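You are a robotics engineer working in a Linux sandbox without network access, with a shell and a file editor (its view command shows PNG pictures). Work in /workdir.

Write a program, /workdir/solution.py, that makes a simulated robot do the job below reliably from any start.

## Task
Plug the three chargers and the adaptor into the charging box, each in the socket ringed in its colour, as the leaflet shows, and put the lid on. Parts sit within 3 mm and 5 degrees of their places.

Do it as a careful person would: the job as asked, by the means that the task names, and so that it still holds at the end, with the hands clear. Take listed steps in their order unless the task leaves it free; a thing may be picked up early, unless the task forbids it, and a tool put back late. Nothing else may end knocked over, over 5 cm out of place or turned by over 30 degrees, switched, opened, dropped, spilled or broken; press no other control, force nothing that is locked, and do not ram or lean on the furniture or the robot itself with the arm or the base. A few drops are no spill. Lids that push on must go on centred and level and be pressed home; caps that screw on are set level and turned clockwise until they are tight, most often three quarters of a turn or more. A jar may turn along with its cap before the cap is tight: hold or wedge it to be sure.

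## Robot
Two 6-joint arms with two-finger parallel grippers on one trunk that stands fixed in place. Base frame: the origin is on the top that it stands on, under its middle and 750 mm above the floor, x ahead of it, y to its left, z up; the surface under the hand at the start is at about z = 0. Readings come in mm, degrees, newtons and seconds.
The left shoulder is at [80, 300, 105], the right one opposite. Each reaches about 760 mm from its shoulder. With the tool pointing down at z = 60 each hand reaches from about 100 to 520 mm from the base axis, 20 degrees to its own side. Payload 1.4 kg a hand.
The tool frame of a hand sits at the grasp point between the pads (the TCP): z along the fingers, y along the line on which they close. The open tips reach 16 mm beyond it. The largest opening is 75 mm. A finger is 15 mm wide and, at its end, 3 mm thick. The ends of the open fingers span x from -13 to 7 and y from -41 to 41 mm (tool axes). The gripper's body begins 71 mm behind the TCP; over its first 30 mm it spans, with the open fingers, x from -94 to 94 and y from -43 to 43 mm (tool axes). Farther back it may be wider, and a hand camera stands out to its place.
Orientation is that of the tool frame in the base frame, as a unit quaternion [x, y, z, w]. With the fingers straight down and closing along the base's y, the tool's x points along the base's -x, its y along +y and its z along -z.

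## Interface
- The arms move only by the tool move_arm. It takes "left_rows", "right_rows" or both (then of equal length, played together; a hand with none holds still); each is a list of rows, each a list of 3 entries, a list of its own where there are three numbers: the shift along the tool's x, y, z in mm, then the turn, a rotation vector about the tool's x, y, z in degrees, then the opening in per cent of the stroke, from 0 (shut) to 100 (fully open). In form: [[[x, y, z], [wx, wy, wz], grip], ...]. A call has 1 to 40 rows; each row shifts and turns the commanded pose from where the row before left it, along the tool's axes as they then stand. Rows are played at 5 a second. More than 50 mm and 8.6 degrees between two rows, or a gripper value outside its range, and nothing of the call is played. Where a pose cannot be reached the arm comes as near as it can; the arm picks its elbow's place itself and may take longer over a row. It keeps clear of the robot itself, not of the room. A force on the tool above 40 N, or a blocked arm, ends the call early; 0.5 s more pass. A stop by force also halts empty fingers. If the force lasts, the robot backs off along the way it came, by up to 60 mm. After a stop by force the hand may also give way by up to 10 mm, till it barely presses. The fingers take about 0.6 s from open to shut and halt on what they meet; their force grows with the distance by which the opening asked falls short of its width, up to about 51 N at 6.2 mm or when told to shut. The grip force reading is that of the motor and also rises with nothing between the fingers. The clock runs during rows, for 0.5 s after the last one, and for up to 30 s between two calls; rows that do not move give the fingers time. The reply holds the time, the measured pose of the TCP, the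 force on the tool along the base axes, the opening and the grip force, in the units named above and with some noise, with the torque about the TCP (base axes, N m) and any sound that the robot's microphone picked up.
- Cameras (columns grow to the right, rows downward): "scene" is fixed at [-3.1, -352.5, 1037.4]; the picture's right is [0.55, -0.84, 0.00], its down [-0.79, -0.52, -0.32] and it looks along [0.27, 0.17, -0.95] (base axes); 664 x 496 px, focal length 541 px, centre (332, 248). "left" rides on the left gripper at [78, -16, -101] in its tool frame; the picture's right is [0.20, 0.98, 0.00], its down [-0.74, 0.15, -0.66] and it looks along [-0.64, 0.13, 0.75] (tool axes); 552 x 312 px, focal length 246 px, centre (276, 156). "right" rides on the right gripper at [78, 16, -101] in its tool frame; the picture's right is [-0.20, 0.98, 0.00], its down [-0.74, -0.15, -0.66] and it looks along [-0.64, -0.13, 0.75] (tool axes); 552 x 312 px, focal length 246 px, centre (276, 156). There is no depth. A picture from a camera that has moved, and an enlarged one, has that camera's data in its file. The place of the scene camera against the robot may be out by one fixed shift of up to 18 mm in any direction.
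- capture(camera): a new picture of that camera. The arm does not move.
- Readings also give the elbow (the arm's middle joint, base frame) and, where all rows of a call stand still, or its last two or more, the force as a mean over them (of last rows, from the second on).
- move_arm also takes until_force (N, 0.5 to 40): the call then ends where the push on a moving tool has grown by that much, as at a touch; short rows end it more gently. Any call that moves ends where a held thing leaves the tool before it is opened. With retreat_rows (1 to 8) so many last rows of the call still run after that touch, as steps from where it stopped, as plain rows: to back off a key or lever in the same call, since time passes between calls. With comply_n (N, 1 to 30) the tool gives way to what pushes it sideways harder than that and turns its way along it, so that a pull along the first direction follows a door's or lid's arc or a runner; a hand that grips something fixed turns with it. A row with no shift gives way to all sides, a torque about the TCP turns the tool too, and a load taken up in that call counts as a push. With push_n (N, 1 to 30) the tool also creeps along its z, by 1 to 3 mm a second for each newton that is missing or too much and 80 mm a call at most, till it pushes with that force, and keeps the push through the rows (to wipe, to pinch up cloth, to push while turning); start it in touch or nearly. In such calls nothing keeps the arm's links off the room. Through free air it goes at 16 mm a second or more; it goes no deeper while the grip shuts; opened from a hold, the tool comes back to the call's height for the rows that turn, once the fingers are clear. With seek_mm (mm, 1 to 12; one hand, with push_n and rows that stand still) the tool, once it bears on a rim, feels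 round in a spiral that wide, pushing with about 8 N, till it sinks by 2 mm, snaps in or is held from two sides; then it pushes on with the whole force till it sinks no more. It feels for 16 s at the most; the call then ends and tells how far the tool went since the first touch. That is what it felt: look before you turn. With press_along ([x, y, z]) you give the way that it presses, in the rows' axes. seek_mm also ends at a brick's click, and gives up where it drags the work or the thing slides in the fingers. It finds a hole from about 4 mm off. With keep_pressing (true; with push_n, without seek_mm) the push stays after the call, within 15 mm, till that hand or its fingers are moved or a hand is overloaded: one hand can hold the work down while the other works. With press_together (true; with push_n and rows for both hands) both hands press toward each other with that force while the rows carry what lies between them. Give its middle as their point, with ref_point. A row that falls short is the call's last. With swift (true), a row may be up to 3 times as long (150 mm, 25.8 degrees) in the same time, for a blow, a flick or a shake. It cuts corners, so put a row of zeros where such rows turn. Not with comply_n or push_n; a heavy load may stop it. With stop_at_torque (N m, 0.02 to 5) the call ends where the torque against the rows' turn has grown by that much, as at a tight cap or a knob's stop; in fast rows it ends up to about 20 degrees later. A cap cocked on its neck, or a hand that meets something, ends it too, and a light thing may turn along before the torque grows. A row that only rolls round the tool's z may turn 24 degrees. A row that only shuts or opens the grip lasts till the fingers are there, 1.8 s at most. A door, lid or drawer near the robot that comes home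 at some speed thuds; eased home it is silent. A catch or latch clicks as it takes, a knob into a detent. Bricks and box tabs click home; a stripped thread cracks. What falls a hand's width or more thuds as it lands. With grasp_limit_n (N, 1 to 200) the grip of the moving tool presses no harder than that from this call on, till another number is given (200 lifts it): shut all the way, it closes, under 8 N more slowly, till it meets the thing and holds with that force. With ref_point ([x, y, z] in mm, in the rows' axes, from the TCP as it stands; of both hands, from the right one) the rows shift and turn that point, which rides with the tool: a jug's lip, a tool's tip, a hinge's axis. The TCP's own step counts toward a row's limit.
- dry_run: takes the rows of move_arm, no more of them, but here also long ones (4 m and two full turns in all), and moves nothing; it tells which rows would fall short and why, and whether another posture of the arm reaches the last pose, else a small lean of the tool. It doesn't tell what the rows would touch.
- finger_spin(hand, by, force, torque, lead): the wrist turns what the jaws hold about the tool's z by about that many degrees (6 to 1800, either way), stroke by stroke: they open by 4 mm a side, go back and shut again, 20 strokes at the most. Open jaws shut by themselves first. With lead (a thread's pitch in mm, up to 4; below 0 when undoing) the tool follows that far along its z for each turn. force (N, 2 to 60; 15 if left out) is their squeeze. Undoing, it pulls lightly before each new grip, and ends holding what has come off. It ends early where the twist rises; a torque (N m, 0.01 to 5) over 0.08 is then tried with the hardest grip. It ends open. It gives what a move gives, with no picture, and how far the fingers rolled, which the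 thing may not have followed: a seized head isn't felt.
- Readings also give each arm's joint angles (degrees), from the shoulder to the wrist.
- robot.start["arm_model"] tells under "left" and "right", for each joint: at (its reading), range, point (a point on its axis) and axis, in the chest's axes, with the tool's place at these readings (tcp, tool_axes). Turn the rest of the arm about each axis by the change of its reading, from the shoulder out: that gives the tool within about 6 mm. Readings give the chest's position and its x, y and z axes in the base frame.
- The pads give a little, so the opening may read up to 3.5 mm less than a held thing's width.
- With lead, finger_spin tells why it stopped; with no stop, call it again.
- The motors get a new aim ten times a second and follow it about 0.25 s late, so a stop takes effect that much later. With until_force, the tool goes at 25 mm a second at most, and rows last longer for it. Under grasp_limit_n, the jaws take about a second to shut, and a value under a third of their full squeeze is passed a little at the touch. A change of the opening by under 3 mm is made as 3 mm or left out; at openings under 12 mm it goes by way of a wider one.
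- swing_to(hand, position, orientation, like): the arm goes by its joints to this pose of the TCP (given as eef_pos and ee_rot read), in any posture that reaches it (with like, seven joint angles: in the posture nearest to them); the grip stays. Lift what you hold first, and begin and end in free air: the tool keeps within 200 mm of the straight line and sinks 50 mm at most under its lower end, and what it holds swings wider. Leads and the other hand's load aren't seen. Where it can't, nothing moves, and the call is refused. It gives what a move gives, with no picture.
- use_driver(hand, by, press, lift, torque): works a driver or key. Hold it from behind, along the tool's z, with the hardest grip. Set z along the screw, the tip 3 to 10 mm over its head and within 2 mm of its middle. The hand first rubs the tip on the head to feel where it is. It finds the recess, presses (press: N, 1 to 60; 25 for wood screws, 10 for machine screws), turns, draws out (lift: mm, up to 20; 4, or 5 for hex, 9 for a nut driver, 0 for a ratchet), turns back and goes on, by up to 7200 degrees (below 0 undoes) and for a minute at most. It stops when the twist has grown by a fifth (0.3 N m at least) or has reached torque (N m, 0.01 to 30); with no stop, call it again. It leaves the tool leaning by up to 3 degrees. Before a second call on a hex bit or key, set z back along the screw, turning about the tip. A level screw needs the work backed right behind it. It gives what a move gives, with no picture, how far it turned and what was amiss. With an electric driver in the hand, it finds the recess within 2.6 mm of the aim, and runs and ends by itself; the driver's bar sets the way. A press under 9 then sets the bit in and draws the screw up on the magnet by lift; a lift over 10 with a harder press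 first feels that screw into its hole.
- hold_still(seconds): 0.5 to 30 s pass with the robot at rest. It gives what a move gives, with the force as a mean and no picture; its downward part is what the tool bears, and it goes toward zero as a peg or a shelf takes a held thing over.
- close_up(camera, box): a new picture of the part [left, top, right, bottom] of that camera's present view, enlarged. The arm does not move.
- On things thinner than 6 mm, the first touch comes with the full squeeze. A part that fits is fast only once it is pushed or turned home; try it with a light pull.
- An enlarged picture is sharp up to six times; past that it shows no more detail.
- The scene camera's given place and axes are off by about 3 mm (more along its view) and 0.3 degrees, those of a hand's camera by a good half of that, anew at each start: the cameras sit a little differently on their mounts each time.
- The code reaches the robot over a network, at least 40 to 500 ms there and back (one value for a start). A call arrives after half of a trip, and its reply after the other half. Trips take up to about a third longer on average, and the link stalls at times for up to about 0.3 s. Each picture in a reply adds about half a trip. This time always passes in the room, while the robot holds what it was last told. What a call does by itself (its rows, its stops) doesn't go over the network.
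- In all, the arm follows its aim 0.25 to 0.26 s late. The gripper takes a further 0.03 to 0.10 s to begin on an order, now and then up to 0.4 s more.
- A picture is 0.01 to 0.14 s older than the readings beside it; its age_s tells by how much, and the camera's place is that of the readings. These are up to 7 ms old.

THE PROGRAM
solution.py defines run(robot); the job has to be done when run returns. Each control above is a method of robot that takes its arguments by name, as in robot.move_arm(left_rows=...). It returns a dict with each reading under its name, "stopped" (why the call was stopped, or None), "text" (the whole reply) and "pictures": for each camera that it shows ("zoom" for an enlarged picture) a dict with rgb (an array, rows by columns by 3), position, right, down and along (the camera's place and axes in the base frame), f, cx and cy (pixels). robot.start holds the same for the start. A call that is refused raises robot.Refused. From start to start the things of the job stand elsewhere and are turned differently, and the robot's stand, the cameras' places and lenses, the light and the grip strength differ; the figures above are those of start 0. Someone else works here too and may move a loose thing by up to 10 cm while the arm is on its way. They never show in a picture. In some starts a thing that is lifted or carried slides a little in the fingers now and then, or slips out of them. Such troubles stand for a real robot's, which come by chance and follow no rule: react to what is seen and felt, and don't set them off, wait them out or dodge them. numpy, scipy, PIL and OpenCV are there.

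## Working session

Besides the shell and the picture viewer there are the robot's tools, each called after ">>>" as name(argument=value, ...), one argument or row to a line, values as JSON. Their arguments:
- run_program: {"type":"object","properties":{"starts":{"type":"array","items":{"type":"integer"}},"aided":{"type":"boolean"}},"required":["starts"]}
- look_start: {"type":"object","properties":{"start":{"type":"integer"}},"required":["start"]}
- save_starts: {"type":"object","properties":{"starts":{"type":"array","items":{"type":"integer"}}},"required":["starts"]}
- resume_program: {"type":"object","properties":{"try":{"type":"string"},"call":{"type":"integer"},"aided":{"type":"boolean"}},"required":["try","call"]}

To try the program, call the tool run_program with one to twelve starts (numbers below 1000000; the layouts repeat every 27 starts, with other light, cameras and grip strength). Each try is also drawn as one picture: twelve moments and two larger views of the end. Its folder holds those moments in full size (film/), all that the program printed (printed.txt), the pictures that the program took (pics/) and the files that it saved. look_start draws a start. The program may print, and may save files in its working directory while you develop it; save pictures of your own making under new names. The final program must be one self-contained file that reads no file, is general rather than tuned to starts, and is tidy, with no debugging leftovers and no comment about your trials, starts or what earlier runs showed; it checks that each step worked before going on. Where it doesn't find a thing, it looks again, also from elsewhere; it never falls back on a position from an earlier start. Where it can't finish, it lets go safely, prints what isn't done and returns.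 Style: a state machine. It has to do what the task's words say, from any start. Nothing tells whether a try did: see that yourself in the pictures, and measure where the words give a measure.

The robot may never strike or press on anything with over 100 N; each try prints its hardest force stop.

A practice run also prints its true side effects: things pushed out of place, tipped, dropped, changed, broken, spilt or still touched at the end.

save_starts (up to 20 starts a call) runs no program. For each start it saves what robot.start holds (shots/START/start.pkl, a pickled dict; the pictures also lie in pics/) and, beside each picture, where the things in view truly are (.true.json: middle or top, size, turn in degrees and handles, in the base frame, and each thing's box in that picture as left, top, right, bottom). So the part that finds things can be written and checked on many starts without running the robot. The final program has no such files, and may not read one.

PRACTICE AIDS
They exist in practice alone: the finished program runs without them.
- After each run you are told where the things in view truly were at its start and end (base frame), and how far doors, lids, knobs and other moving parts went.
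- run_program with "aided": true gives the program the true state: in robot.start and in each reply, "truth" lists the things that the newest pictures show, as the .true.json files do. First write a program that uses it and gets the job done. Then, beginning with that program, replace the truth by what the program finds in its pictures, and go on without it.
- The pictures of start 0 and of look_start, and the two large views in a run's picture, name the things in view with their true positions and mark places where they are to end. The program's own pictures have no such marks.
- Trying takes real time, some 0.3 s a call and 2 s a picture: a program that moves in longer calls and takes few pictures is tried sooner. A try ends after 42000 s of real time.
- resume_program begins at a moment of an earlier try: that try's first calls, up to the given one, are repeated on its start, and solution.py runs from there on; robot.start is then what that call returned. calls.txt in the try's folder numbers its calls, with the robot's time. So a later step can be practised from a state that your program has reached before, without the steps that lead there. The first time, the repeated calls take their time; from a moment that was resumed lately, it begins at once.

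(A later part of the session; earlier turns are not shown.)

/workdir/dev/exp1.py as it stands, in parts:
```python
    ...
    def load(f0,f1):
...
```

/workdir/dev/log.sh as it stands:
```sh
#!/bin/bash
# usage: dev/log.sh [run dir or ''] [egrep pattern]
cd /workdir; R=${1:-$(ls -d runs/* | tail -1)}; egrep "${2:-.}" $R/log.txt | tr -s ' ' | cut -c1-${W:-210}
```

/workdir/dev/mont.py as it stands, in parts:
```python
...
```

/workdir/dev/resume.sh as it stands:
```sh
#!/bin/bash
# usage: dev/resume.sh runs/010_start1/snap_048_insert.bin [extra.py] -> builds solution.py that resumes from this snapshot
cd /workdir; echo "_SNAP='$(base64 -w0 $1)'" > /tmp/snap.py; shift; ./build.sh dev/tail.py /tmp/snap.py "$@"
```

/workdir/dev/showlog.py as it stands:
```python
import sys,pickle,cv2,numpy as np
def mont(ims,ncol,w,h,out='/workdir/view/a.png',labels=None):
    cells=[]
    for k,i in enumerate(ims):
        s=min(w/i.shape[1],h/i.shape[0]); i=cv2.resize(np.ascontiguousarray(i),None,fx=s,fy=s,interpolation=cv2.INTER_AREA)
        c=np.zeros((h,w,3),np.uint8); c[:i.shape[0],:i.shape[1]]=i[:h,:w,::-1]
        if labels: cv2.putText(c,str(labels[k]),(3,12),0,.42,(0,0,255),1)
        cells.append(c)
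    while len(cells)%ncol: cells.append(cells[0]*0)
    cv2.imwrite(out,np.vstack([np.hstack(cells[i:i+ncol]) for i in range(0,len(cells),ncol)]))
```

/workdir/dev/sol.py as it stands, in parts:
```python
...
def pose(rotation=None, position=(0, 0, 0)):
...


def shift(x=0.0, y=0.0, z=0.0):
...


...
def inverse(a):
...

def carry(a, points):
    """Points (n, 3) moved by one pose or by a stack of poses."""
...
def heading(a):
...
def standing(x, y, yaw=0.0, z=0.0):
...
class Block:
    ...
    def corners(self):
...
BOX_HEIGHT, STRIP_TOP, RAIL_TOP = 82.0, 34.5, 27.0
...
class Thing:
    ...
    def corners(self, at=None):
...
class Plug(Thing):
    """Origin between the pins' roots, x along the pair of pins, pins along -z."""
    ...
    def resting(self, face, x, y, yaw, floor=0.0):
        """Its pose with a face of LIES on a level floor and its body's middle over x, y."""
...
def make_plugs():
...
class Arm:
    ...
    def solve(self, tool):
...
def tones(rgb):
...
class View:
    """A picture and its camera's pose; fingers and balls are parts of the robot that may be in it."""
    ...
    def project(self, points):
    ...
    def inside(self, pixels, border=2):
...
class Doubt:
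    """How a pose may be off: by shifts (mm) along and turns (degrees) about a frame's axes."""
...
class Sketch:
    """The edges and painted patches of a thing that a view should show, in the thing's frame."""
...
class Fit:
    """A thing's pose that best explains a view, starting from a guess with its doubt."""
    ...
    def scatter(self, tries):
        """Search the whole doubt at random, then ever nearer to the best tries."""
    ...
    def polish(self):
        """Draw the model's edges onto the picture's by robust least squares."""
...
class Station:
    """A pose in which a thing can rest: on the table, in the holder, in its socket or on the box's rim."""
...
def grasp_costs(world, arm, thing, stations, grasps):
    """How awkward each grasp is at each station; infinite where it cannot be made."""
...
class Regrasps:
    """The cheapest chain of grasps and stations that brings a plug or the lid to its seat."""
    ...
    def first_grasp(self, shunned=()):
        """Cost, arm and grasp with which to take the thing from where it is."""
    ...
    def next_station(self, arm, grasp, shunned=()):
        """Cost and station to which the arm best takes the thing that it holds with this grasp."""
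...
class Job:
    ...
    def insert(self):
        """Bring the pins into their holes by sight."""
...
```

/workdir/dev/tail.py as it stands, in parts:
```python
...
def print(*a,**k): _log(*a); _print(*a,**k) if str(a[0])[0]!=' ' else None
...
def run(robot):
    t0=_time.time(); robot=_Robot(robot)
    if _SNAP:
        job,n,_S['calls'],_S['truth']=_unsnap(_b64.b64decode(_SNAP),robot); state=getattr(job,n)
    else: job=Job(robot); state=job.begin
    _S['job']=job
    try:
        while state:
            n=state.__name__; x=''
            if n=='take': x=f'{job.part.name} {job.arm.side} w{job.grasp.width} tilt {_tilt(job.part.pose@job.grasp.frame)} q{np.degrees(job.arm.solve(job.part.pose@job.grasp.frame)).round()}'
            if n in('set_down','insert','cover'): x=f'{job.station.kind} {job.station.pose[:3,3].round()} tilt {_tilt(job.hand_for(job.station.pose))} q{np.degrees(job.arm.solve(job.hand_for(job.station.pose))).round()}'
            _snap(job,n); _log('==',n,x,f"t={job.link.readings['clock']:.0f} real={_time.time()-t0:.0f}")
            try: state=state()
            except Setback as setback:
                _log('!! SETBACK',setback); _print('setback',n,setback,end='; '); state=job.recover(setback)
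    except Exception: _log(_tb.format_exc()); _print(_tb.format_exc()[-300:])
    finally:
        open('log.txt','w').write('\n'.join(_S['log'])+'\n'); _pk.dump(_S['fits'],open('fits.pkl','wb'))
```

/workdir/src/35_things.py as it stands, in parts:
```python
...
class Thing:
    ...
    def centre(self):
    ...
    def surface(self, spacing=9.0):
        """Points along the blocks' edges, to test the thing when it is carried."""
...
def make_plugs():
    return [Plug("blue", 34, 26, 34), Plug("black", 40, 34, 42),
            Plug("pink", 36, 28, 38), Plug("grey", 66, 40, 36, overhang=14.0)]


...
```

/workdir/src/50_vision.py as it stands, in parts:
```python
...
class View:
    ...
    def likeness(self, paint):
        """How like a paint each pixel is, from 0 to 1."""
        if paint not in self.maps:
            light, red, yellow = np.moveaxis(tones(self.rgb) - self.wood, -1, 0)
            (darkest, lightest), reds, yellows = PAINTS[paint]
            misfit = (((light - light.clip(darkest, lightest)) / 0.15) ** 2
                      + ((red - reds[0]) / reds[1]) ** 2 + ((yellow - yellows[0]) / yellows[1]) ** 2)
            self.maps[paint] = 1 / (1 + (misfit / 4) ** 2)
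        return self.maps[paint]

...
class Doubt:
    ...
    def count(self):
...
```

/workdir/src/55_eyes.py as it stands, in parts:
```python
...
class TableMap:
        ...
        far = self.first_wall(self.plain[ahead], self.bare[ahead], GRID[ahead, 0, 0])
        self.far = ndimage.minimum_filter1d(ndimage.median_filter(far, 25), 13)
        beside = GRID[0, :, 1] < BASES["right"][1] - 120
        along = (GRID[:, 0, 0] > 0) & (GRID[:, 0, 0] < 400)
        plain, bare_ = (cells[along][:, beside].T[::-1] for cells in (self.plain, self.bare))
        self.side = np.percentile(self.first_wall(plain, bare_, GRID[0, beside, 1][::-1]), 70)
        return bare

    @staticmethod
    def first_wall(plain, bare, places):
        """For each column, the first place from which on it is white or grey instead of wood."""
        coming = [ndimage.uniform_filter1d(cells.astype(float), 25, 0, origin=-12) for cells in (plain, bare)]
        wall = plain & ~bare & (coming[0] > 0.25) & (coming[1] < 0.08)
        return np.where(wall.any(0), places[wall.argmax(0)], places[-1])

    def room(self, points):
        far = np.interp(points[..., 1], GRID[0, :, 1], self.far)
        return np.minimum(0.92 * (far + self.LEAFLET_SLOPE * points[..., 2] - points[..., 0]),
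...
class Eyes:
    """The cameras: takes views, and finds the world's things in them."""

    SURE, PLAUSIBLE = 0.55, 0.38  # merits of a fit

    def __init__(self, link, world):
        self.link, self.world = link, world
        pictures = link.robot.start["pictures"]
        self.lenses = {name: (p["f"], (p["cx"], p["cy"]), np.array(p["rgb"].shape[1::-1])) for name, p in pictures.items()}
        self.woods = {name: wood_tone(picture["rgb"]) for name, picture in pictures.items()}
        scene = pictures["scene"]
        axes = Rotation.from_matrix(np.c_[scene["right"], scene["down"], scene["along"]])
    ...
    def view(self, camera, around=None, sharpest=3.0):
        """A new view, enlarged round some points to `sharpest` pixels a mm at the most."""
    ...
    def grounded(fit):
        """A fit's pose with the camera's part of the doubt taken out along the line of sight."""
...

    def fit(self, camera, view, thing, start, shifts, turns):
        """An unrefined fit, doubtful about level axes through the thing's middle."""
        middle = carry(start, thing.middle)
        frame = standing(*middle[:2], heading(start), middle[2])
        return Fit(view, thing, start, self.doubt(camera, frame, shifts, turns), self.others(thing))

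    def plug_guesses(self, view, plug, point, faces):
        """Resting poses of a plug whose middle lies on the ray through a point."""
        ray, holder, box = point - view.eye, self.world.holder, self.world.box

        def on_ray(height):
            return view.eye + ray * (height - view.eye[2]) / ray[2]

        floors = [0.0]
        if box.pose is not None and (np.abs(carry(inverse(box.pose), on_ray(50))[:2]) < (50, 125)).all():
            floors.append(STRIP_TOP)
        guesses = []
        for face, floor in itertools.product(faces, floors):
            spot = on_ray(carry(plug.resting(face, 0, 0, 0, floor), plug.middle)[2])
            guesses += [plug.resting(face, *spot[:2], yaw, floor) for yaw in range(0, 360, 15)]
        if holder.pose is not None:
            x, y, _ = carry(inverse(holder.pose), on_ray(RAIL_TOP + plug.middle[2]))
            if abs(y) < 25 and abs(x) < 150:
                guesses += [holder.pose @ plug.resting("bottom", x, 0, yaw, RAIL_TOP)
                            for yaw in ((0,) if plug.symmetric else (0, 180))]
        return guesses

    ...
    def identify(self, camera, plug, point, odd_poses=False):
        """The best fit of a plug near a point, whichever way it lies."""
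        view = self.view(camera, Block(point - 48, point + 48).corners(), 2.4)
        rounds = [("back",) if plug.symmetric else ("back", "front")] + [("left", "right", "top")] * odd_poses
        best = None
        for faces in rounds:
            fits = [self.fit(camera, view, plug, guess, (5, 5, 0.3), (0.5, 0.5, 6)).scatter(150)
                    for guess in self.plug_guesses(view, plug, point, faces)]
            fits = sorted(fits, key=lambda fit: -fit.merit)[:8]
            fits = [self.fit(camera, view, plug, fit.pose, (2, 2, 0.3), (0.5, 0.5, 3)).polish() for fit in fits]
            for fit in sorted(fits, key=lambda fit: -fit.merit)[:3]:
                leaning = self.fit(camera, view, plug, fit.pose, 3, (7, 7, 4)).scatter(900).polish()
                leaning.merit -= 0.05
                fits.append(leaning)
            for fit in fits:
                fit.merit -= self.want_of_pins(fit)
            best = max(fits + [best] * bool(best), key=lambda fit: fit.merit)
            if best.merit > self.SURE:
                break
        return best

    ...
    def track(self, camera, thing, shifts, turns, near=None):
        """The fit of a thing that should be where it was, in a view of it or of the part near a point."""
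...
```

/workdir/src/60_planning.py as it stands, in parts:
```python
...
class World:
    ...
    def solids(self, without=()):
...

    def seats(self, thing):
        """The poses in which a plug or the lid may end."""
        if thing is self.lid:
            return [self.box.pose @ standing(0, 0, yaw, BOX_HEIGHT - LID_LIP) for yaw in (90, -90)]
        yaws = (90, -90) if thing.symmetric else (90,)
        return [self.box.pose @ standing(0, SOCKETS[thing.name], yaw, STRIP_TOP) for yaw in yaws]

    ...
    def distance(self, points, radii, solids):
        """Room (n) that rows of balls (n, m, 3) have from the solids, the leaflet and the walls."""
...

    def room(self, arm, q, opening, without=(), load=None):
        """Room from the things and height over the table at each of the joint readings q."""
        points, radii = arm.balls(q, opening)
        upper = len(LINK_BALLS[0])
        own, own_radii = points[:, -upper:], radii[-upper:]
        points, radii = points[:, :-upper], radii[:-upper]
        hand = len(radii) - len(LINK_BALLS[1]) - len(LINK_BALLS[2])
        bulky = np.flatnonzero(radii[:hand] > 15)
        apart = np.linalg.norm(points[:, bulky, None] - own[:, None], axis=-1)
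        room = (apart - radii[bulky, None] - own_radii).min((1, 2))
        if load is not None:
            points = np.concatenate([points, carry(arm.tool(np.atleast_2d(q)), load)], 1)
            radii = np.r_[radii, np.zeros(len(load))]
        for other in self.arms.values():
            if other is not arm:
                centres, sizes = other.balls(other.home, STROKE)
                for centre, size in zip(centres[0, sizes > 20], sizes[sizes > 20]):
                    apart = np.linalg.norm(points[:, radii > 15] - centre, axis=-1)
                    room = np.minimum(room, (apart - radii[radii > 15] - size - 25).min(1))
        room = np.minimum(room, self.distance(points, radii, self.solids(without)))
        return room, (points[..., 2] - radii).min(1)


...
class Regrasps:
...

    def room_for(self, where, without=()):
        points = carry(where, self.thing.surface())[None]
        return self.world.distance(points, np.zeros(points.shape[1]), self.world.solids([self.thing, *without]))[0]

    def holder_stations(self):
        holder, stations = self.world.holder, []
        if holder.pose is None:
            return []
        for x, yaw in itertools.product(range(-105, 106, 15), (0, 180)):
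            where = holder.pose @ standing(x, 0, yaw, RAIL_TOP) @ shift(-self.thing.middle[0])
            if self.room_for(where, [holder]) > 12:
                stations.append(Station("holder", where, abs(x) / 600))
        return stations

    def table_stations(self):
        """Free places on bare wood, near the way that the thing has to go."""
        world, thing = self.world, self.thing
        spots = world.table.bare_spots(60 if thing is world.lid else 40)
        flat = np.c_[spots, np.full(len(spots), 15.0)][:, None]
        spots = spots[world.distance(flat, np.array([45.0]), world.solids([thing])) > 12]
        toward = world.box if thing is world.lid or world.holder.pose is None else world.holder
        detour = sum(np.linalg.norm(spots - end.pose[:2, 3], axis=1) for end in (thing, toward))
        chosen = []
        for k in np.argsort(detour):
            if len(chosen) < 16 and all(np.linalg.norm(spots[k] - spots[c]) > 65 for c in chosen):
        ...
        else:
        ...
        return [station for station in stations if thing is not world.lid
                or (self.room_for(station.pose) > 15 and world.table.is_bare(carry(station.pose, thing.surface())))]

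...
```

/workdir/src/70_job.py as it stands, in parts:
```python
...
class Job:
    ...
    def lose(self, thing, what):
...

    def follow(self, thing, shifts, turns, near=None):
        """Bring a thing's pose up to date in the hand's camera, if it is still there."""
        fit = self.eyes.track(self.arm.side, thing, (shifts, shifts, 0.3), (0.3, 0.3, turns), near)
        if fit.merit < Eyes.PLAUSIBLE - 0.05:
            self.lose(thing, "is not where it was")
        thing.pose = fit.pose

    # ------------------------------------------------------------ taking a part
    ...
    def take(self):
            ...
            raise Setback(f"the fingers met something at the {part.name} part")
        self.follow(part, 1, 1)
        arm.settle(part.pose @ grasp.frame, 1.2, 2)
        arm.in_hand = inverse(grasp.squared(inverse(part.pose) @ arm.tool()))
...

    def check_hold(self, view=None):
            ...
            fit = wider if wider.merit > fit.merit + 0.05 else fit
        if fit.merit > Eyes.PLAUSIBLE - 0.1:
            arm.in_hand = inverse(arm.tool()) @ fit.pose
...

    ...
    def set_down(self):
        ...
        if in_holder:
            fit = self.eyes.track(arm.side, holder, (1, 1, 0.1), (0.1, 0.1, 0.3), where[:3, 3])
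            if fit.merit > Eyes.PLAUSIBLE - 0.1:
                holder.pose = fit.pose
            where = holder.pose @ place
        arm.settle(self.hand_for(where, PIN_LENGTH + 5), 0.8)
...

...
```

View /workdir/view/m.png

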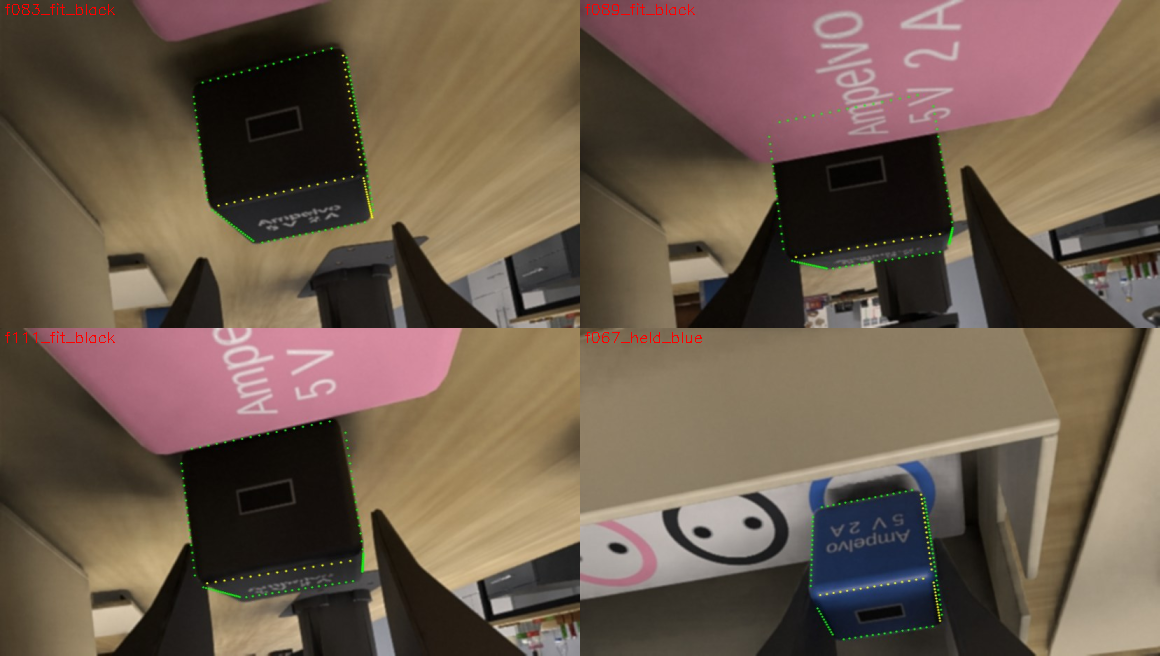

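```bash
cd /workdir && cat > /tmp/a.py <<'E'
import sys; sys.path.insert(0,'/workdir/dev')
from vt import *
F=pickle.load(open('/workdir/runs/019_start1/fits.pkl','rb'))
for f in F:
    if f['name']=='black' and f['call'] in (17,80,83,89,106,111,131):
        v=View(f['pic'],f['cam'],f['wood'],f['fingers'],f['balls']); p=make_plugs()[1]
        k=Sketch(v,p,f['pose'],[]); pts=np.vstack([a for _,a in k.patches]); px=v.project(carry(f['pose'],pts)).round().astype(int); ok=v.inside(px); px=px[ok]
        c=v.rgb[px[:,1],px[:,0]]; t=tones(c)-v.wood
        print(f['call'],'eye',v.eye.round(),'wood',v.wood,'rgb',np.percentile(c,[20,60],axis=0).round().tolist(),'t',np.percentile(t,[15,50,85],axis=0).round(2).T.tolist())
for f in F:
    if f['name']=='pink': print(f['call'],f['pose'][:3,3],f['truth']['centre'],f['truth']['yaw'])
E
python3 /tmp/a.py; dev/log.sh runs/019_start1 'identify pink|no way' | head -4
```

```text
17 eye [  69.   49. 1020.] wood [5.03 0.13 0.37] rgb [[95.0, 93.0, 94.0], [99.0, 98.0, 98.0]] t [[-0.41, -0.37, -0.31], [-0.11, -0.11, -0.11], [-0.38, -0.37, -0.37]]
80 eye [129.  61. 251.] wood [4.84 0.15 0.41] rgb [[72.0, 70.0, 72.0], [95.0, 92.0, 93.0]] t [[-0.52, -0.27, -0.11], [-0.13, -0.12, -0.12], [-0.42, -0.41, -0.41]]
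83 eye [ 168. -109.   76.] wood [4.68 0.15 0.41] rgb [[15.0, 11.0, 7.0], [36.0, 35.0, 37.0]] t [[-1.84, -0.99, -0.66], [-0.14, -0.09, 0.02], [-0.44, -0.31, -0.08]]
89 eye [ 170. -100.   46.] wood [4.7  0.15 0.41] rgb [[16.0, 11.0, 9.0], [21.0, 17.0, 14.0]] t [[-1.76, -1.59, 0.18], [-0.02, 0.04, 0.28], [-0.33, -0.22, -0.15]]
106 eye [ 163. -104.   80.] wood [4.65 0.15 0.41] rgb [[16.0, 12.0, 7.0], [32.0, 31.0, 33.0]] t [[-1.8, -1.06, -0.8], [-0.14, -0.11, 0.02], [-0.44, -0.39, -0.08]]
111 eye [ 168. -100.   56.] wood [4.8  0.15 0.41] rgb [[13.0, 10.0, 6.0], [20.0, 16.0, 13.0]] t [[-1.97, -1.67, -1.54], [-0.05, -0.0, 0.04], [-0.24, -0.13, -0.08]]
131 eye [ 169. -102.   47.] wood [4.76 0.15 0.41] rgb [[16.0, 12.0, 10.0], [19.0, 16.0, 15.0]] t [[-1.79, -1.61, 0.13], [-0.04, 0.03, 0.24], [-0.33, -0.24, -0.16]]
13 [141.47 -70.39   3.89] [149.0, -67.0, 14.0] 107.0
[13] identify pink m0.71 sh1.00 st0.87 li0.99 ha0.21 pin48/0.87 moved [ 0.4 -0.2 -4.1] [ 0.3 -0.3 0.1] err [ 1.5 -0.6 -10. ]
[142] !! SETBACK there is no way to take the black part
[146] !! SETBACK there is no way to take the black part
[150] !! SETBACK there is no way to take the black part
```

```bash
cd /workdir && python3 - <<'E'
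import re
def sub(path,a,b,n=1):
    s=open(path).read(); assert s.count(a)>=1,(path,a); open(path,'w').write(s.replace(a,b,n))
sub('src/50_vision.py','''            misfit = (((light - light.clip(darkest, lightest)) / 0.15) ** 2
                      + ((red - reds[0]) / reds[1]) ** 2 + ((yellow - yellows[0]) / yellows[1]) ** 2)
''','''            hue = ((red - reds[0]) / reds[1]) ** 2 + ((yellow - yellows[0]) / yellows[1]) ** 2
            murk = 1 + 1.6 * np.maximum(-1.1 - light, 0)  # hue tells little in the dark
            misfit = ((light - light.clip(darkest, lightest)) / 0.15) ** 2 + hue / murk ** 2
''')
s=open('src/55_eyes.py').read()
a=s.index('    @staticmethod\n    def grounded'); b=s.index('    def fit(self, camera')
s=s[:a]+'''    def grounded(self, fit):
        """A fit's pose, slid along the line of sight till the thing rests on what lies under it."""
        thing, where, eye = fit.thing, fit.pose, fit.view.eye
        if isinstance(thing, Plug):
            seen, lowest = carry(where, thing.middle), thing.solids(where)[0].corners()[:, 2].min()
            floors = [0.0, STRIP_TOP if self.world.over_box(seen) else RAIL_TOP if where[2, 2] > 0.9 else 0.0]
            rise = min((floor - lowest for floor in floors), key=abs)
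        else:
            seen, rise = where[:3, 3] + (0, 0, 20), -where[2, 3]
            where = standing(*where[:2, 3], heading(where), where[2, 3])
        return pose(None, (seen - eye) * rise / (seen[2] - eye[2])) @ where

'''+s[b:]
s=s.replace('''        ray, holder, box = point - view.eye, self.world.holder, self.world.box
''','''        ray, holder = point - view.eye, self.world.holder
''').replace('''        floors = [0.0]
        if box.pose is not None and (np.abs(carry(inverse(box.pose), on_ray(50))[:2]) < (50, 125)).all():
            floors.append(STRIP_TOP)
        guesses = []
''','''        floors = [0.0] + [STRIP_TOP] * self.world.over_box(on_ray(50))
        guesses = []
''')
open('src/55_eyes.py','w').write(s)
sub('src/60_planning.py','''    def seats(self, thing):''','''    def over_box(self, point):
        return self.box.pose is not None and bool((np.abs(carry(inverse(self.box.pose), point)[:2]) < (50, 125)).all())

    def seats(self, thing):''')
sub('src/70_job.py','''    def follow(self, thing, shifts, turns, near=None):
        """Bring a thing's pose up to date in the hand's camera, if it is still there."""
        fit = self.eyes.track(self.arm.side, thing, (shifts, shifts, 0.3), (0.3, 0.3, turns), near)
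        if fit.merit < Eyes.PLAUSIBLE - 0.05:
            self.lose(thing, "is not where it was")
        thing.pose = fit.pose
''','''    def refine(self, thing, shifts, turns, near=None):
        """Bring a thing's pose up to date in the hand's camera; returns whether it was made out."""
        fit = self.eyes.track(self.arm.side, thing, (shifts, shifts, 0.3), (0.3, 0.3, turns), near)
        if fit.merit > Eyes.FAINT:
            thing.pose = fit.pose
        return fit.merit > Eyes.FAINT

    def follow(self, thing, shifts, turns, near=None):
        if not self.refine(thing, shifts, turns, near):
            self.lose(thing, "is not where it was")
''')
sub('src/55_eyes.py','SURE, PLAUSIBLE = 0.55, 0.38','SURE, PLAUSIBLE, FAINT = 0.55, 0.38, 0.3')
sub('src/70_job.py','''        self.follow(part, 1, 1)
''','''        self.refine(part, 1, 1)
''')
sub('src/70_job.py','''            fit = self.eyes.track(arm.side, holder, (1, 1, 0.1), (0.1, 0.1, 0.3), where[:3, 3])
            if fit.merit > Eyes.PLAUSIBLE - 0.1:
                holder.pose = fit.pose
''','''            self.refine(holder, 1, 0.3, where[:3, 3])
''')
s=open('src/70_job.py').read().replace('Eyes.PLAUSIBLE - 0.1','Eyes.FAINT'); open('src/70_job.py','w').write(s)
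E
./build.sh dev/tail.py; cat build.sh
```

```text
#!/bin/bash
cd /workdir; cat src/[0-9]*.py > dev/sol.py; cat dev/sol.py "$@" > solution.py; python3 -m py_compile solution.py
```

>>> run_program(
  starts=[1],
  aided=true,
)

```text
start 1: the program ran to its end; ended at 736 s after 360 calls; force stops 0; side effects: none; picture: runs/020_start1/film.png
truly, at the start (base frame, mm): blue charger middle [458.0, -254.0, 35.0], turned -174.0 degrees; black charger middle [141.0, 32.0, 17.0], turned 17.0 degrees; pink charger middle [149.0, -67.0, 14.0], turned 107.0 degrees; grey adaptor middle [381.0, 46.0, 20.0], turned -68.0 degrees; charging box lid middle [338.0, 211.0, 18.0], turned 178.0 degrees; battery cover middle [350.0, 350.0, 8.0], turned -105.0 degrees; charger holder middle [343.0, -267.0, 14.0], turned -84.0 degrees; camera body middle [337.0, 434.0, 18.0], turned -78.0 degrees; charging box cord middle [543.0, -248.0, 21.0]; camera battery middle [230.0, 360.0, 14.0], turned -15.0 degrees; charging box plug middle [687.0, -320.0, 160.0], turned -90.0 degrees; charging box middle [270.0, -20.0, 41.0], turned -90.0 degrees; leaflet middle [598.0, 35.0, 133.0], turned -89.0 degrees; leaflet middle [559.0, 590.0, 133.0], turned -90.0 degrees
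truly, at the end (base frame, mm): blue charger middle [270.0, 68.0, 42.0], turned 90.0 degrees; black charger middle [270.0, 16.0, 46.0], turned 90.0 degrees; pink charger middle [270.0, -36.0, 44.0], turned -90.0 degrees; grey adaptor middle [389.0, -352.0, 20.0], turned -33.0 degrees; charging box lid middle [338.0, 211.0, 18.0], turned 178.0 degrees; steel thumb nut middle [225.0, 450.0, 8.0], turned 90.0 degrees; camera battery middle [230.0, 360.0, 14.0], turned -15.0 degrees; charger holder middle [343.0, -266.0, 14.0], turned -83.0 degrees; camera body middle [337.0, 434.0, 18.0], turned -78.0 degrees; battery cover middle [350.0, 350.0, 8.0], turned -105.0 degrees; charging box cord middle [543.0, -248.0, 21.0]; charging box middle [270.0, -20.0, 41.0], turned -90.0 degrees; leaflet middle [559.0, 590.0, 133.0], turned -90.0 degrees; charging box plug middle [687.0, -320.0, 160.0], turned -90.0 degrees
setback take the grey part is not where it was; setback choose there is no way to take the grey part; setback choose there is no way to take the grey part; setback choose there is no way to take the grey part; setback choose there is no way to take the grey part; setback choose there is no way to take the grey part; setback choose there is no way to take the grey part; setback choose there is no way to take the grey part; setback choose there is no way to take the grey part; setback choose there is no way to take the grey part; setback choose there is no way to take the grey part; Giving up: there is no way to take the grey part.
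Not done: the grey part, the lid part.
```

```bash
cd /workdir; W=170 dev/log.sh runs/020_start1 '==|SETBACK|seated|move \{' | egrep -v 'choose|withdraw|survey|next_part' | sed -n 5,90p
```

```text
[47] == bring t=92 real=78
[47] == insert socket [270. 68. 34.] tilt -13 q[ 62. 31. -15. 64. -12. 62.] t=92 real=78
[64] move {'until_force': 10} [1. 2.3 6.2] [-1.1 0.7 0.5] []
[65] == push_home t=120 real=105
[67] move {} [ 0.8 0.6 16.4] [-0.1 1. 0.9] []
[68] move {} [ 0.2 1.4 24.2] [-0.7 1.6 0.9] []
[69] move {} [ 1.8 1.4 27.5] [1.4 2.7 1.7] ['heard: snap']
[74] seated? True [ 1.2 0.9 -0.8]
[74] == inspect t=137 real=123
[77] == take black right w40 tilt -44 q[ 68. -4. 49. 5. 27. -29.] t=145 real=131
[83] move {'until_force': 14} [-0.1 0.4 0.9] [-0.2 0.3 0.5] []
[89] == bring t=165 real=144
[89] == set_down holder [ 343. -268. 28.] tilt 43 q[-21. 24. 20. 68. 35. 55.] t=165 real=144
[100] move {'until_force': 8} [ 0.3 -0.3 1.1] [-0.4 0.3 0.3] []
[103] == inspect t=193 real=169
[107] == take black right w40 tilt -14 q[ 8. 3. 27. 57. 13. -88.] t=204 real=178
[112] move {'until_force': 14} [0.1 0.7 1.1] [-0.2 0.1 0.1] []
[117] == bring t=221 real=189
[117] == insert socket [270. 17. 35.] tilt -13 q[ 57. 22. 0. 58. -11. 58.] t=221 real=190
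[130] move {'until_force': 10} [0.7 2.1 3.3] [-1. 0.3 -0.4] []
[131] == push_home t=242 real=214
[133] move {} [ 0.3 0.9 12.6] [-0.2 -0.1 -0.2] []
[134] move {} [ 0.7 0.6 17.7] [-0.7 1.1 0.2] ['heard: snap']
[139] seated? True [ 0.5 -0.4 -0.7]
[139] == inspect t=257 real=232
[159] == inspect t=313 real=267
[163] == take pink right w36 tilt 12 q[ 87. -9. 48. 42. -11. -109.] t=333 real=280
[171] move {'until_force': 14} [0.5 0.4 0.3] [-0.4 0.2 0. ] []
[176] == bring t=353 real=292
[176] == set_down table [ 96. -90. 14.] tilt 14 q[71. 6. 36. 56. 9. 41.] t=353 real=294
[183] move {'until_force': 8} [-0.3 0. 1.1] [-0.2 -0.5 0. ] []
[186] == inspect t=377 real=312
[189] == take pink right w36 tilt -48 q[116. -18. 58. 43. -48. 85.] t=383 real=317
[194] move {'until_force': 14} [ 0.4 -0.5 1.8] [-0.2 0.1 -0.1] []
[200] == bring t=402 real=327
[200] == set_down holder [ 347. -265. 27.] tilt 40 q[-20. 24. 20. 66. 34. 56.] t=402 real=328
[208] move {'until_force': 8} [ 0.7 -0.1 1.7] [-0.2 0.1 0.5] []
[211] == inspect t=425 real=347
[215] == take pink right w36 tilt -14 q[ 8. 3. 24. 59. -15. 90.] t=436 real=354
[220] move {'until_force': 14} [ 0.3 -0.4 0.7] [0. 0.3 0. ] []
[225] == bring t=457 real=366
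[225] == insert socket [270. -35. 35.] tilt -14 q[ 53. 11. 13. 54. -11. 54.] t=457 real=367
[243] move {'until_force': 10} [0.4 1.2 6.8] [-0.7 0.5 -1.4] []
[244] == push_home t=485 real=396
[245] move {} [ 0.1 1.4 10.5] [-0.9 0.7 -1.4] []
[246] move {} [ 1. 0.3 17.5] [-0.2 0.8 -1. ] []
[247] move {} [ 0.9 0.8 21.4] [-1.6 1.1 -0.8] ['heard: snap']
[252] seated? True [ 0.9 -0.4 -1.7]
[252] == inspect t=500 real=413
[255] == take grey right w66 tilt -8 q[ 48. 45. -28. 62. -4. 30.] t=508 real=421
[261] move {'until_force': 14} [1.4 0. 0.8] [ 0.3 0. -0.5] []
[267] == bring t=529 real=434
[267] == set_down table [ 381. -351. 20.] tilt -9 q[ -8. 10. 25. 49. 8. -68.] t=529 real=437
[274] move {'until_force': 8} [ 0. -0.3 -0.5] [0.4 0. 0. ] []
[277] == inspect t=551 real=454
[281] == take grey right w66 tilt 2 q[-20. 3. 35. 42. 0. 99.] t=556 real=461
[286] move {'until_force': 14} [0.3 1. 0.6] [-0.1 0.1 -0.3] []
[290] == bring t=578 real=473
[290] == set_down table [ 401. -351. 20.] tilt 1 q[-19. 10. 25. 51. -0. 104.] t=578 real=475
[297] move {'until_force': 8} [ 0.6 -0.4 -0.9] [ 0.3 0.3 -0.5] []
[300] == inspect t=597 real=490
[304] == take grey right w66 tilt -3 q[ -3. 13. 23. 44. -2. -60.] t=607 real=499
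[307] !! SETBACK the grey part is not where it was
[320] == inspect t=628 real=534
[323] !! SETBACK there is no way to take the grey part
[327] !! SETBACK there is no way to take the grey part
[331] !! SETBACK there is no way to take the grey part
[335] !! SETBACK there is no way to take the grey part
[339] !! SETBACK there is no way to take the grey part
[343] !! SETBACK there is no way to take the grey part
[347] !! SETBACK there is no way to take the grey part
[351] !! SETBACK there is no way to take the grey part
[355] !! SETBACK there is no way to take the grey part
[359] !! SETBACK there is no way to take the grey part
[359] == give_up t=728 real=600
[359] == finish t=728 real=600
[360] == report t=735 real=603
```

```bash
cd /workdir && W=200 dev/log.sh runs/020_start1 | awk -F'[][]' '$2>=252 && $2<=323' | egrep -v 'settle|choose'; ls runs/020_start1/f2[5-9]*.jpg runs/020_start1/f3[0-2]*.jpg | xargs -n1 basename | tr '\n' ' '
```

```text
[252] fit pink m0.64 sh0.68 st0.92 li0.94 ha0.21 pin0/0.00 moved [ 0.9 -0.4 -1.7] [ 0.7 -0.6 0.2] err [ 1.2 0.8 -1.5]
[252] seated? True [ 0.9 -0.4 -1.7]
[252] == next_part t=500 real=411
[252] == inspect t=500 real=413
[255] identify grey m0.58 sh0.99 st0.75 li0.94 ha0.17 pin48/0.78 moved [-0. 0.1 -0.5] [-0.2 0.1 0.3] err [-1.3 -1.3 -1.9]
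[255] == take grey right w66 tilt -8 q[ 48. 45. -28. 62. -4. 30.] t=508 real=421
[258] fit grey m0.54 sh0.43 st0.86 li0.92 ha0.04 pin2/0.00 moved [2.3 4.2 1.8] [-0.2 -0.1 3.9] err [ 0.3 2. -0.2]
[261] move {'until_force': 14} [1.4 0. 0.8] [ 0.3 0. -0.5] []
[262] fit grey m0.32 sh0.10 st0.89 li0.80 ha0.04 pin0/0.00 moved [0. 0. 0.] [-0. -0. 0.] err [ 0.3 2. -0.2]
[267] held grey m0.64 sh0.56 st0.84 li0.97 ha0.00 pin0/0.00 moved [-0.1 0.2 0.1] [-0.7 0.7 -0.2] err [-0.2 1.9 0.2] true [380.0, 45.0, 52.0] 90
[267] == bring t=529 real=434
[267] == set_down table [ 381. -351. 20.] tilt -9 q[ -8. 10. 25. 49. 8. -68.] t=529 real=437
[269] held grey m0.53 sh0.72 st0.77 li0.78 ha0.00 pin0/0.00 moved [ 0.3 0.3 -1.2] [ 2.1 -1.2 0.1] err [-0.3 0. -1. ] true [367.0, -352.0, 60.0] 94
[269] held grey m0.54 sh0.72 st0.76 li0.80 ha0.00 pin0/0.00 moved [ 0.2 0.2 -0.9] [ 3.6 -2.4 0. ] err [-0.3 0. -1. ] true [367.0, -352.0, 60.0] 94
[274] move {'until_force': 8} [ 0. -0.3 -0.5] [0.4 0. 0. ] []
[277] == inspect t=551 real=454
[280] fit holder m0.36 sh0.46 st0.70 li0.67 moved [-10.3 -1.2 -0.6] [-0.1 0.1 0.2] err [-6. -1.2 -0. ]
[281] identify grey m0.56 sh1.00 st0.80 li0.89 ha0.17 pin48/0.81 moved [ 0.4 0.5 -0.4] [-1.1 -6.4 0.5] err [ 1.6 -0.8 -2.6]
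[281] == take grey right w66 tilt 2 q[-20. 3. 35. 42. 0. 99.] t=556 real=461
[284] fit grey m0.39 sh0.99 st0.65 li0.66 ha0.07 pin48/0.84 moved [-1.5 -2.7 2.6] [-0. 0.1 -1.5] err [ 0.1 -3. 0. ]
[286] move {'until_force': 14} [0.3 1. 0.6] [-0.1 0.1 -0.3] []
[287] fit grey m0.22 sh0.73 st0.50 li0.67 ha0.09 pin48/0.83 moved [ 0.4 -0.6 -0.3] [ 0. 0. -0.3] err [ 0.5 -3.6 -0.2]
[290] held grey m0.46 sh0.99 st0.65 li0.75 ha0.00 pin48/0.50 moved [-0.9 0.5 -1.5] [-0.3 1.2 1.7] err [-1.7 -1.5 0.2] true [365.0, -348.0, 43.0] 90
[290] held grey m0.43 sh0.99 st0.63 li0.71 ha0.00 pin48/0.49 moved [ 0.3 0.2 -0.8] [-0.9 1.8 0.5] err [-0.6 -1.4 1. ] true [365.0, -348.0, 43.0] 90
[290] == bring t=578 real=473
[290] == set_down table [ 401. -351. 20.] tilt 1 q[-19. 10. 25. 51. -0. 104.] t=578 real=475
[292] held grey m0.49 sh0.99 st0.67 li0.75 ha0.00 pin48/0.49 moved [-0.2 -0.2 -0.9] [0.3 0.9 0.1] err [-2.2 -0.3 -1. ] true [387.0, -351.0, 59.0] 89
[292] held grey m0.49 sh0.99 st0.67 li0.75 ha0.00 pin48/0.49 moved [-0.3 -0.3 -1.2] [0.4 1. 0.1] err [-2.3 -0.4 -1.2] true [387.0, -351.0, 59.0] 89
[297] move {'until_force': 8} [ 0.6 -0.4 -0.9] [ 0.3 0.3 -0.5] []
[300] == inspect t=597 real=490
[303] fit holder m0.44 sh0.41 st0.83 li0.65 moved [-1.7 0.5 -1.7] [-0.3 -0. -0.1] err [-7.7 -0.7 -1.7]
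[304] identify grey m0.57 sh1.00 st0.81 li0.91 ha0.17 pin48/0.78 moved [ 1.4 0.9 -1.2] [-2. -6.5 2.8] err [ 1.6 0. -2.3]
[304] == take grey right w66 tilt -3 q[ -3. 13. 23. 44. -2. -60.] t=607 real=499
[307] fit grey m0.28 sh0.81 st0.53 li0.71 ha0.05 pin16/0.42 moved [-0.4 -2.3 -0.5] [-0. 0.2 -2.2] err [ 1.2 -1.6 -2.8]
[307] !! SETBACK the grey part is not where it was
[307] == withdraw t=616 real=503
[311] == survey t=623 real=507
[315] identify grey m0.50 sh0.98 st0.69 li0.86 ha0.05 pin48/0.50 moved [ 0.6 -0.4 -3.5] [ 0.5 -0.2 2. ] err [ 1.8 -0. -0.5]
[316] identify grey m0.06 sh0.98 st0.48 li0.93 ha0.20 pin44/0.07 moved [ 1.4 -2.1 15.3] [ 0.1 0.3 -1.4] err [-329.6 577.8 15.7]
[317] identify grey m0.15 sh0.69 st0.51 li0.94 ha0.30 pin7/0.00 moved [0.1 9.1 9.9] [-0. 0.2 -0.2] err [-328.3 114. 26. ]
[318] identify grey m-0.07 sh0.65 st0.45 li0.80 ha0.25 pin36/0.22 moved [-0.2 -1.4 1.9] [ 9.1 14. 4.5] err [-374.1 874.2 1.8]
[319] identify grey m-0.02 sh1.00 st0.48 li0.78 ha0.08 pin48/0.00 moved [-3.4 -4.9 11.1] [ 2.4 -3.9 -1.4] err [-50.8 784.9 16.6]
[320] identify grey m0.04 sh0.72 st0.43 li0.93 ha0.31 pin7/0.00 moved [-0.9 -0.3 2.8] [ 4.2 5.5 -0.6] err [-406.4 794.2 6.1]
[320] == inspect t=628 real=534
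[323] identify grey m0.56 sh1.00 st0.80 li0.89 ha0.17 pin48/0.77 moved [ 1.9 -0.3 0.1] [-1.2 -7. 0.5] err [ 1.7 -0.1 -2.6]
[323] !! SETBACK there is no way to take the grey part
[323] == withdraw t=653 real=542
f252_fit_pink.jpg f255_identify_grey.jpg f258_fit_grey.jpg f262_fit_grey.jpg f267_held_grey.jpg f269_held_grey.jpg f280_fit_holder.jpg f281_identify_grey.jpg f284_fit_grey.jpg f287_fit_grey.jpg f290_held_grey.jpg f292_held_grey.jpg f303_fit_holder.jpg f304_identify_grey.jpg f307_fit_grey.jpg f315_identify_grey.jpg f316_identify_grey.jpg f317_identify_grey.jpg f318_identify_grey.jpg f319_identify_grey.jpg f320_identify_grey.jpg f323_identify_grey.jpg 
```

```bash
cd /workdir && R=runs/020_start1; python3 dev/mont.py view/m.png 3 0.55 $R/f255_identify_grey.jpg $R/f258_fit_grey.jpg $R/f267_held_grey.jpg $R/f281_identify_grey.jpg $R/f284_fit_grey.jpg $R/f287_fit_grey.jpg $R/f290_held_grey.jpg $R/f304_identify_grey.jpg $R/f307_fit_grey.jpg
```

```text
(no output)
```

View /workdir/view/m.png

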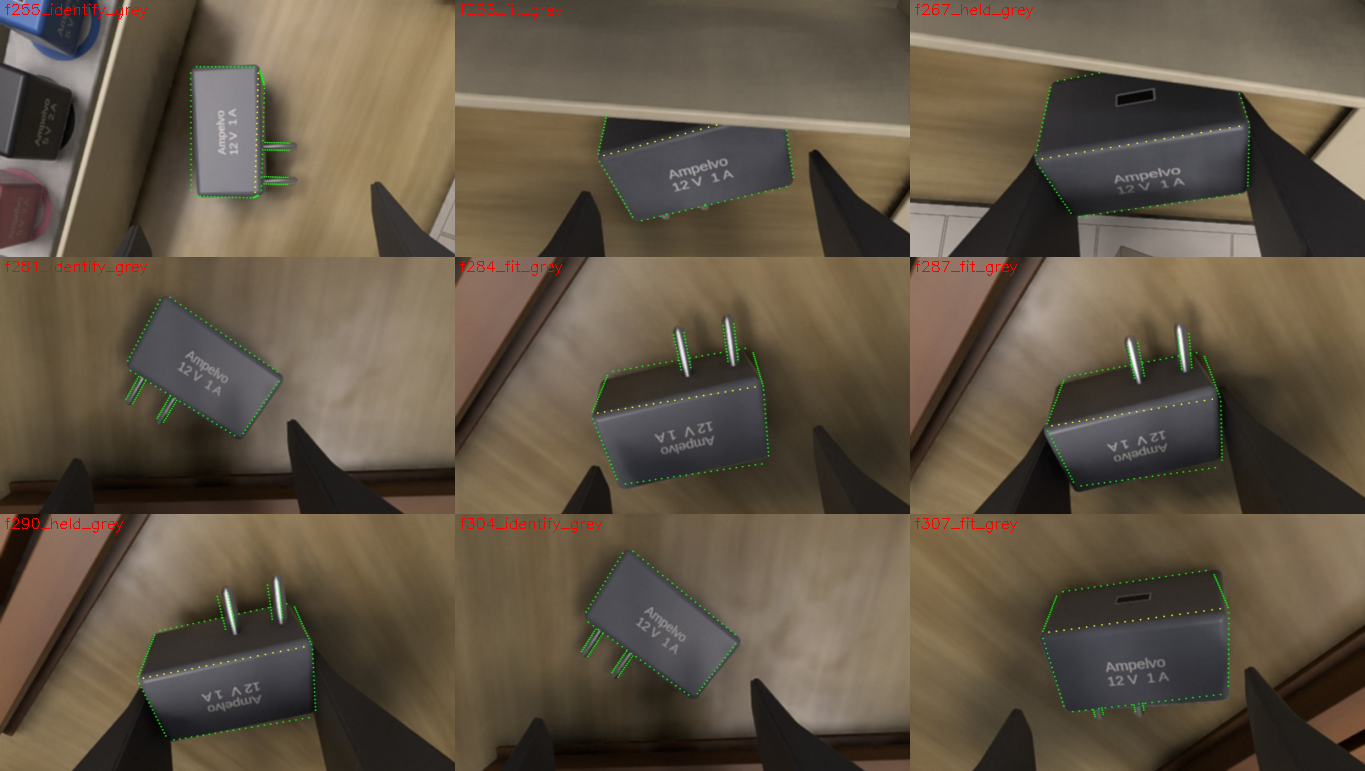

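```bash
cd /workdir && cat > /tmp/a.py <<'E'
import sys; sys.path.insert(0,'/workdir/dev')
from vt import *
F=pickle.load(open('/workdir/runs/020_start1/fits.pkl','rb'))
def test(p,calls):
    out=[]
    for f in F:
        if f['name']==p.name and f['call'] in calls:
            v=View(f['pic'],f['cam'],f['wood'],f['fingers'],f['balls']); old=[q for q in make_plugs() if q.name==p.name][0]
            c=carry(f['pose'],old.middle); P=p.resting('back' if f['pose'][2,1]>0 else 'front',c[0],c[1],heading(f['pose']))
            fit=Fit(v,p,P,Doubt(shift(*c),(2,2,2),(.7,.7,3))).scatter(900).polish()
            fit=Fit(v,p,fit.pose,Doubt(shift(*c),(2,2,2),(.7,.7,3))).polish()
            out.append(fit.merit)
    return np.array(out)
calls=(255,281,284,287,304,307,323)
for o in (13,14,15,15.5,16,16.5,17,18): r=test(Plug('grey',66,40,36,o),calls); print(o,r,r.mean().round(3))
E
python3 /tmp/a.py
cat > dev/snap.py <<'E'
import sys,pickle,zlib,io; sys.path.insert(0,'/workdir/dev')
import sol; from sol import *
np.set_printoptions(precision=1,suppress=True,linewidth=170)
def load(path):
    class U(pickle.Unpickler):
        def persistent_load(s,i): return None if i=='robot' else getattr(sol,i)
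    job,n,calls,truth=U(io.BytesIO(zlib.decompress(open(path,'rb').read()))).load(); return job
def tilt(T): return round(math.degrees(math.atan2(T[2,0],-T[2,2])))
def chain(job,p=None):
    w=job.world; p=p or job.part; keep=p.pose; out=''
    r=Regrasps(w,p,True)
    for k in range(5):
        c,arm,g=r.first_grasp()
        if not np.isfinite(c): out+=' NONE'; break
        c2,stn=r.next_station(arm,g); c0=grasp_costs(w,arm,p,[Station('table',p.pose)],[g])[0,0]; c1=grasp_costs(w,arm,p,[stn],[g])[0,0]
        out+=f"\n ({c:.1f}) {arm.side[0].upper()} w{g.width} {tilt(p.pose@g.frame)}[{c0:.1f}] > {stn.kind} {stn.pose[:2,3].round()} yaw {heading(stn.pose):.0f} {tilt(stn.pose@g.frame)}[{c1:.1f}] q{np.degrees(arm.solve(stn.pose@g.frame)).round()}"; p.pose=stn.pose
        if stn.final: break
    p.pose=keep; return out
if __name__=='__main__':
    for f in sys.argv[1:]: print(f,chain(load(f)))
E
python3 dev/snap.py runs/020_start1/snap_255_choose.bin runs/020_start1/snap_277_choose.bin runs/020_start1/snap_281_choose.bin runs/020_start1/snap_139_choose.bin
```

```text
13 [0.5  0.41 0.48 0.4  0.43 0.5  0.43] 0.451
14 [0.58 0.54 0.47 0.41 0.51 0.49 0.54] 0.506
15 [0.58 0.62 0.55 0.52 0.65 0.5  0.64] 0.579
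15.5 [0.67 0.62 0.58 0.54 0.66 0.51 0.63] 0.601
16 [0.69 0.63 0.59 0.53 0.66 0.51 0.65] 0.609
16.5 [0.72 0.63 0.56 0.53 0.65 0.51 0.65] 0.609
17 [0.66 0.56 0.51 0.54 0.59 0.5  0.58] 0.564
18 [0.57 0.52 0.48 0.46 0.56 0.49 0.54] 0.518
runs/020_start1/snap_255_choose.bin 
 (13.1) R w66 -8[1.5] > table [ 381. -351.] yaw -30 -8[2.3] q[ -8.  10.  25.  50.   7. -67.]
 (8.3) R w66 -48[1.8] > holder [ 421. -257.] yaw 7 43[2.3] q[ 31.  35.   4.  69. -39. -58.]
 (4.1) R w40 -22[1.6] > socket [271. -87.] yaw 90 -22[2.5] q[ 42.  -4.  30.  45.  16. -45.]
runs/020_start1/snap_277_choose.bin 
 (8.3) R w66 -48[1.8] > holder [ 421. -257.] yaw 7 43[2.3] q[ 31.  35.   4.  69. -39. -58.]
 (4.1) R w40 -22[1.6] > socket [271. -87.] yaw 90 -22[2.5] q[ 42.  -4.  30.  45.  16. -45.]
runs/020_start1/snap_281_choose.bin 
 (12.8) R w66 2[1.8] > table [ 401. -351.] yaw -30 0[1.9] q[-19.  11.  24.  52.  -1. 102.]
 (8.4) R w66 -48[1.8] > holder [ 425. -256.] yaw 7 43[2.4] q[ 31.  35.   3.  69. -39. -59.]
 (4.1) R w40 -22[1.6] > socket [271. -87.] yaw 90 -22[2.5] q[ 42.  -4.  30.  45.  16. -45.]
runs/020_start1/snap_139_choose.bin 
 (12.3) L w36 5[1.4] > table [ 96. -90.] yaw -60 4[2.5] q[ -80.   27.    6.   56.   -4. -110.]
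 (7.4) R w36 -48[1.9] > holder [ 347. -265.] yaw -173 41[2.0] q[-20.  24.  20.  66.  35.  56.]
 (3.6) R w36 -13[1.6] > socket [270. -35.] yaw 90 -14[2.0] q[ 53.  11.  13.  54. -11.  53.]
```

```bash
cd /workdir && cat > dev/ed.py <<'E'
def sub(path,a,b,n=1):
    path='/workdir/src/'+path if '/' not in path else path
    s=open(path).read(); assert s.count(a)>=1,(path,a); open(path,'w').write(s.replace(a,b,n))
def between(path,a,b,new):
    path='/workdir/src/'+path if '/' not in path else path
    s=open(path).read(); i=s.index(a); j=s.index(b,i+1); open(path,'w').write(s[:i]+new+s[j:])
E
python3 - <<'E'
import sys; sys.path.insert(0,'/workdir/dev')
from ed import *
sub('35_things.py','overhang=14.0','overhang=16.0')
sub('55_eyes.py','''                leaning.merit -= 0.05
''','''                leaning.merit -= 0.05 if self.world.room_for(plug, leaning.pose) < 8 else 0.15
''')
sub('60_planning.py','''    def room(self, arm, q, opening''','''    def room_for(self, thing, where, without=()):
        """Room that a thing would have in a pose."""
        points = carry(where, thing.surface())[None]
        return self.distance(points, np.zeros(points.shape[1]), self.solids([thing, *without]))[0]

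    def room(self, arm, q, opening''')
between('60_planning.py','    def room_for(self, where, without=()):','    def holder_stations','')
sub('60_planning.py','self.room_for(where, [holder])','self.world.room_for(self.thing, where, [holder])')
sub('60_planning.py','self.room_for(station.pose)','world.room_for(thing, station.pose)')
sub('/workdir/dev/tail.py',"; state=getattr(job,n)\n","; state=getattr(job,n)\n        if '_patch' in globals(): state=_patch(job) or state\n")
E
cat > /tmp/p.py <<'E'
def _patch(job):
    g=job.world.plugs[-1]; c=g.centre(); P=g.pose; g.__dict__.update(make_plugs()[3].__dict__); g.pose=P@shift(2)
E
dev/resume.sh runs/020_start1/snap_252_next_part.bin /tmp/p.py
```

```text
(no output)
```

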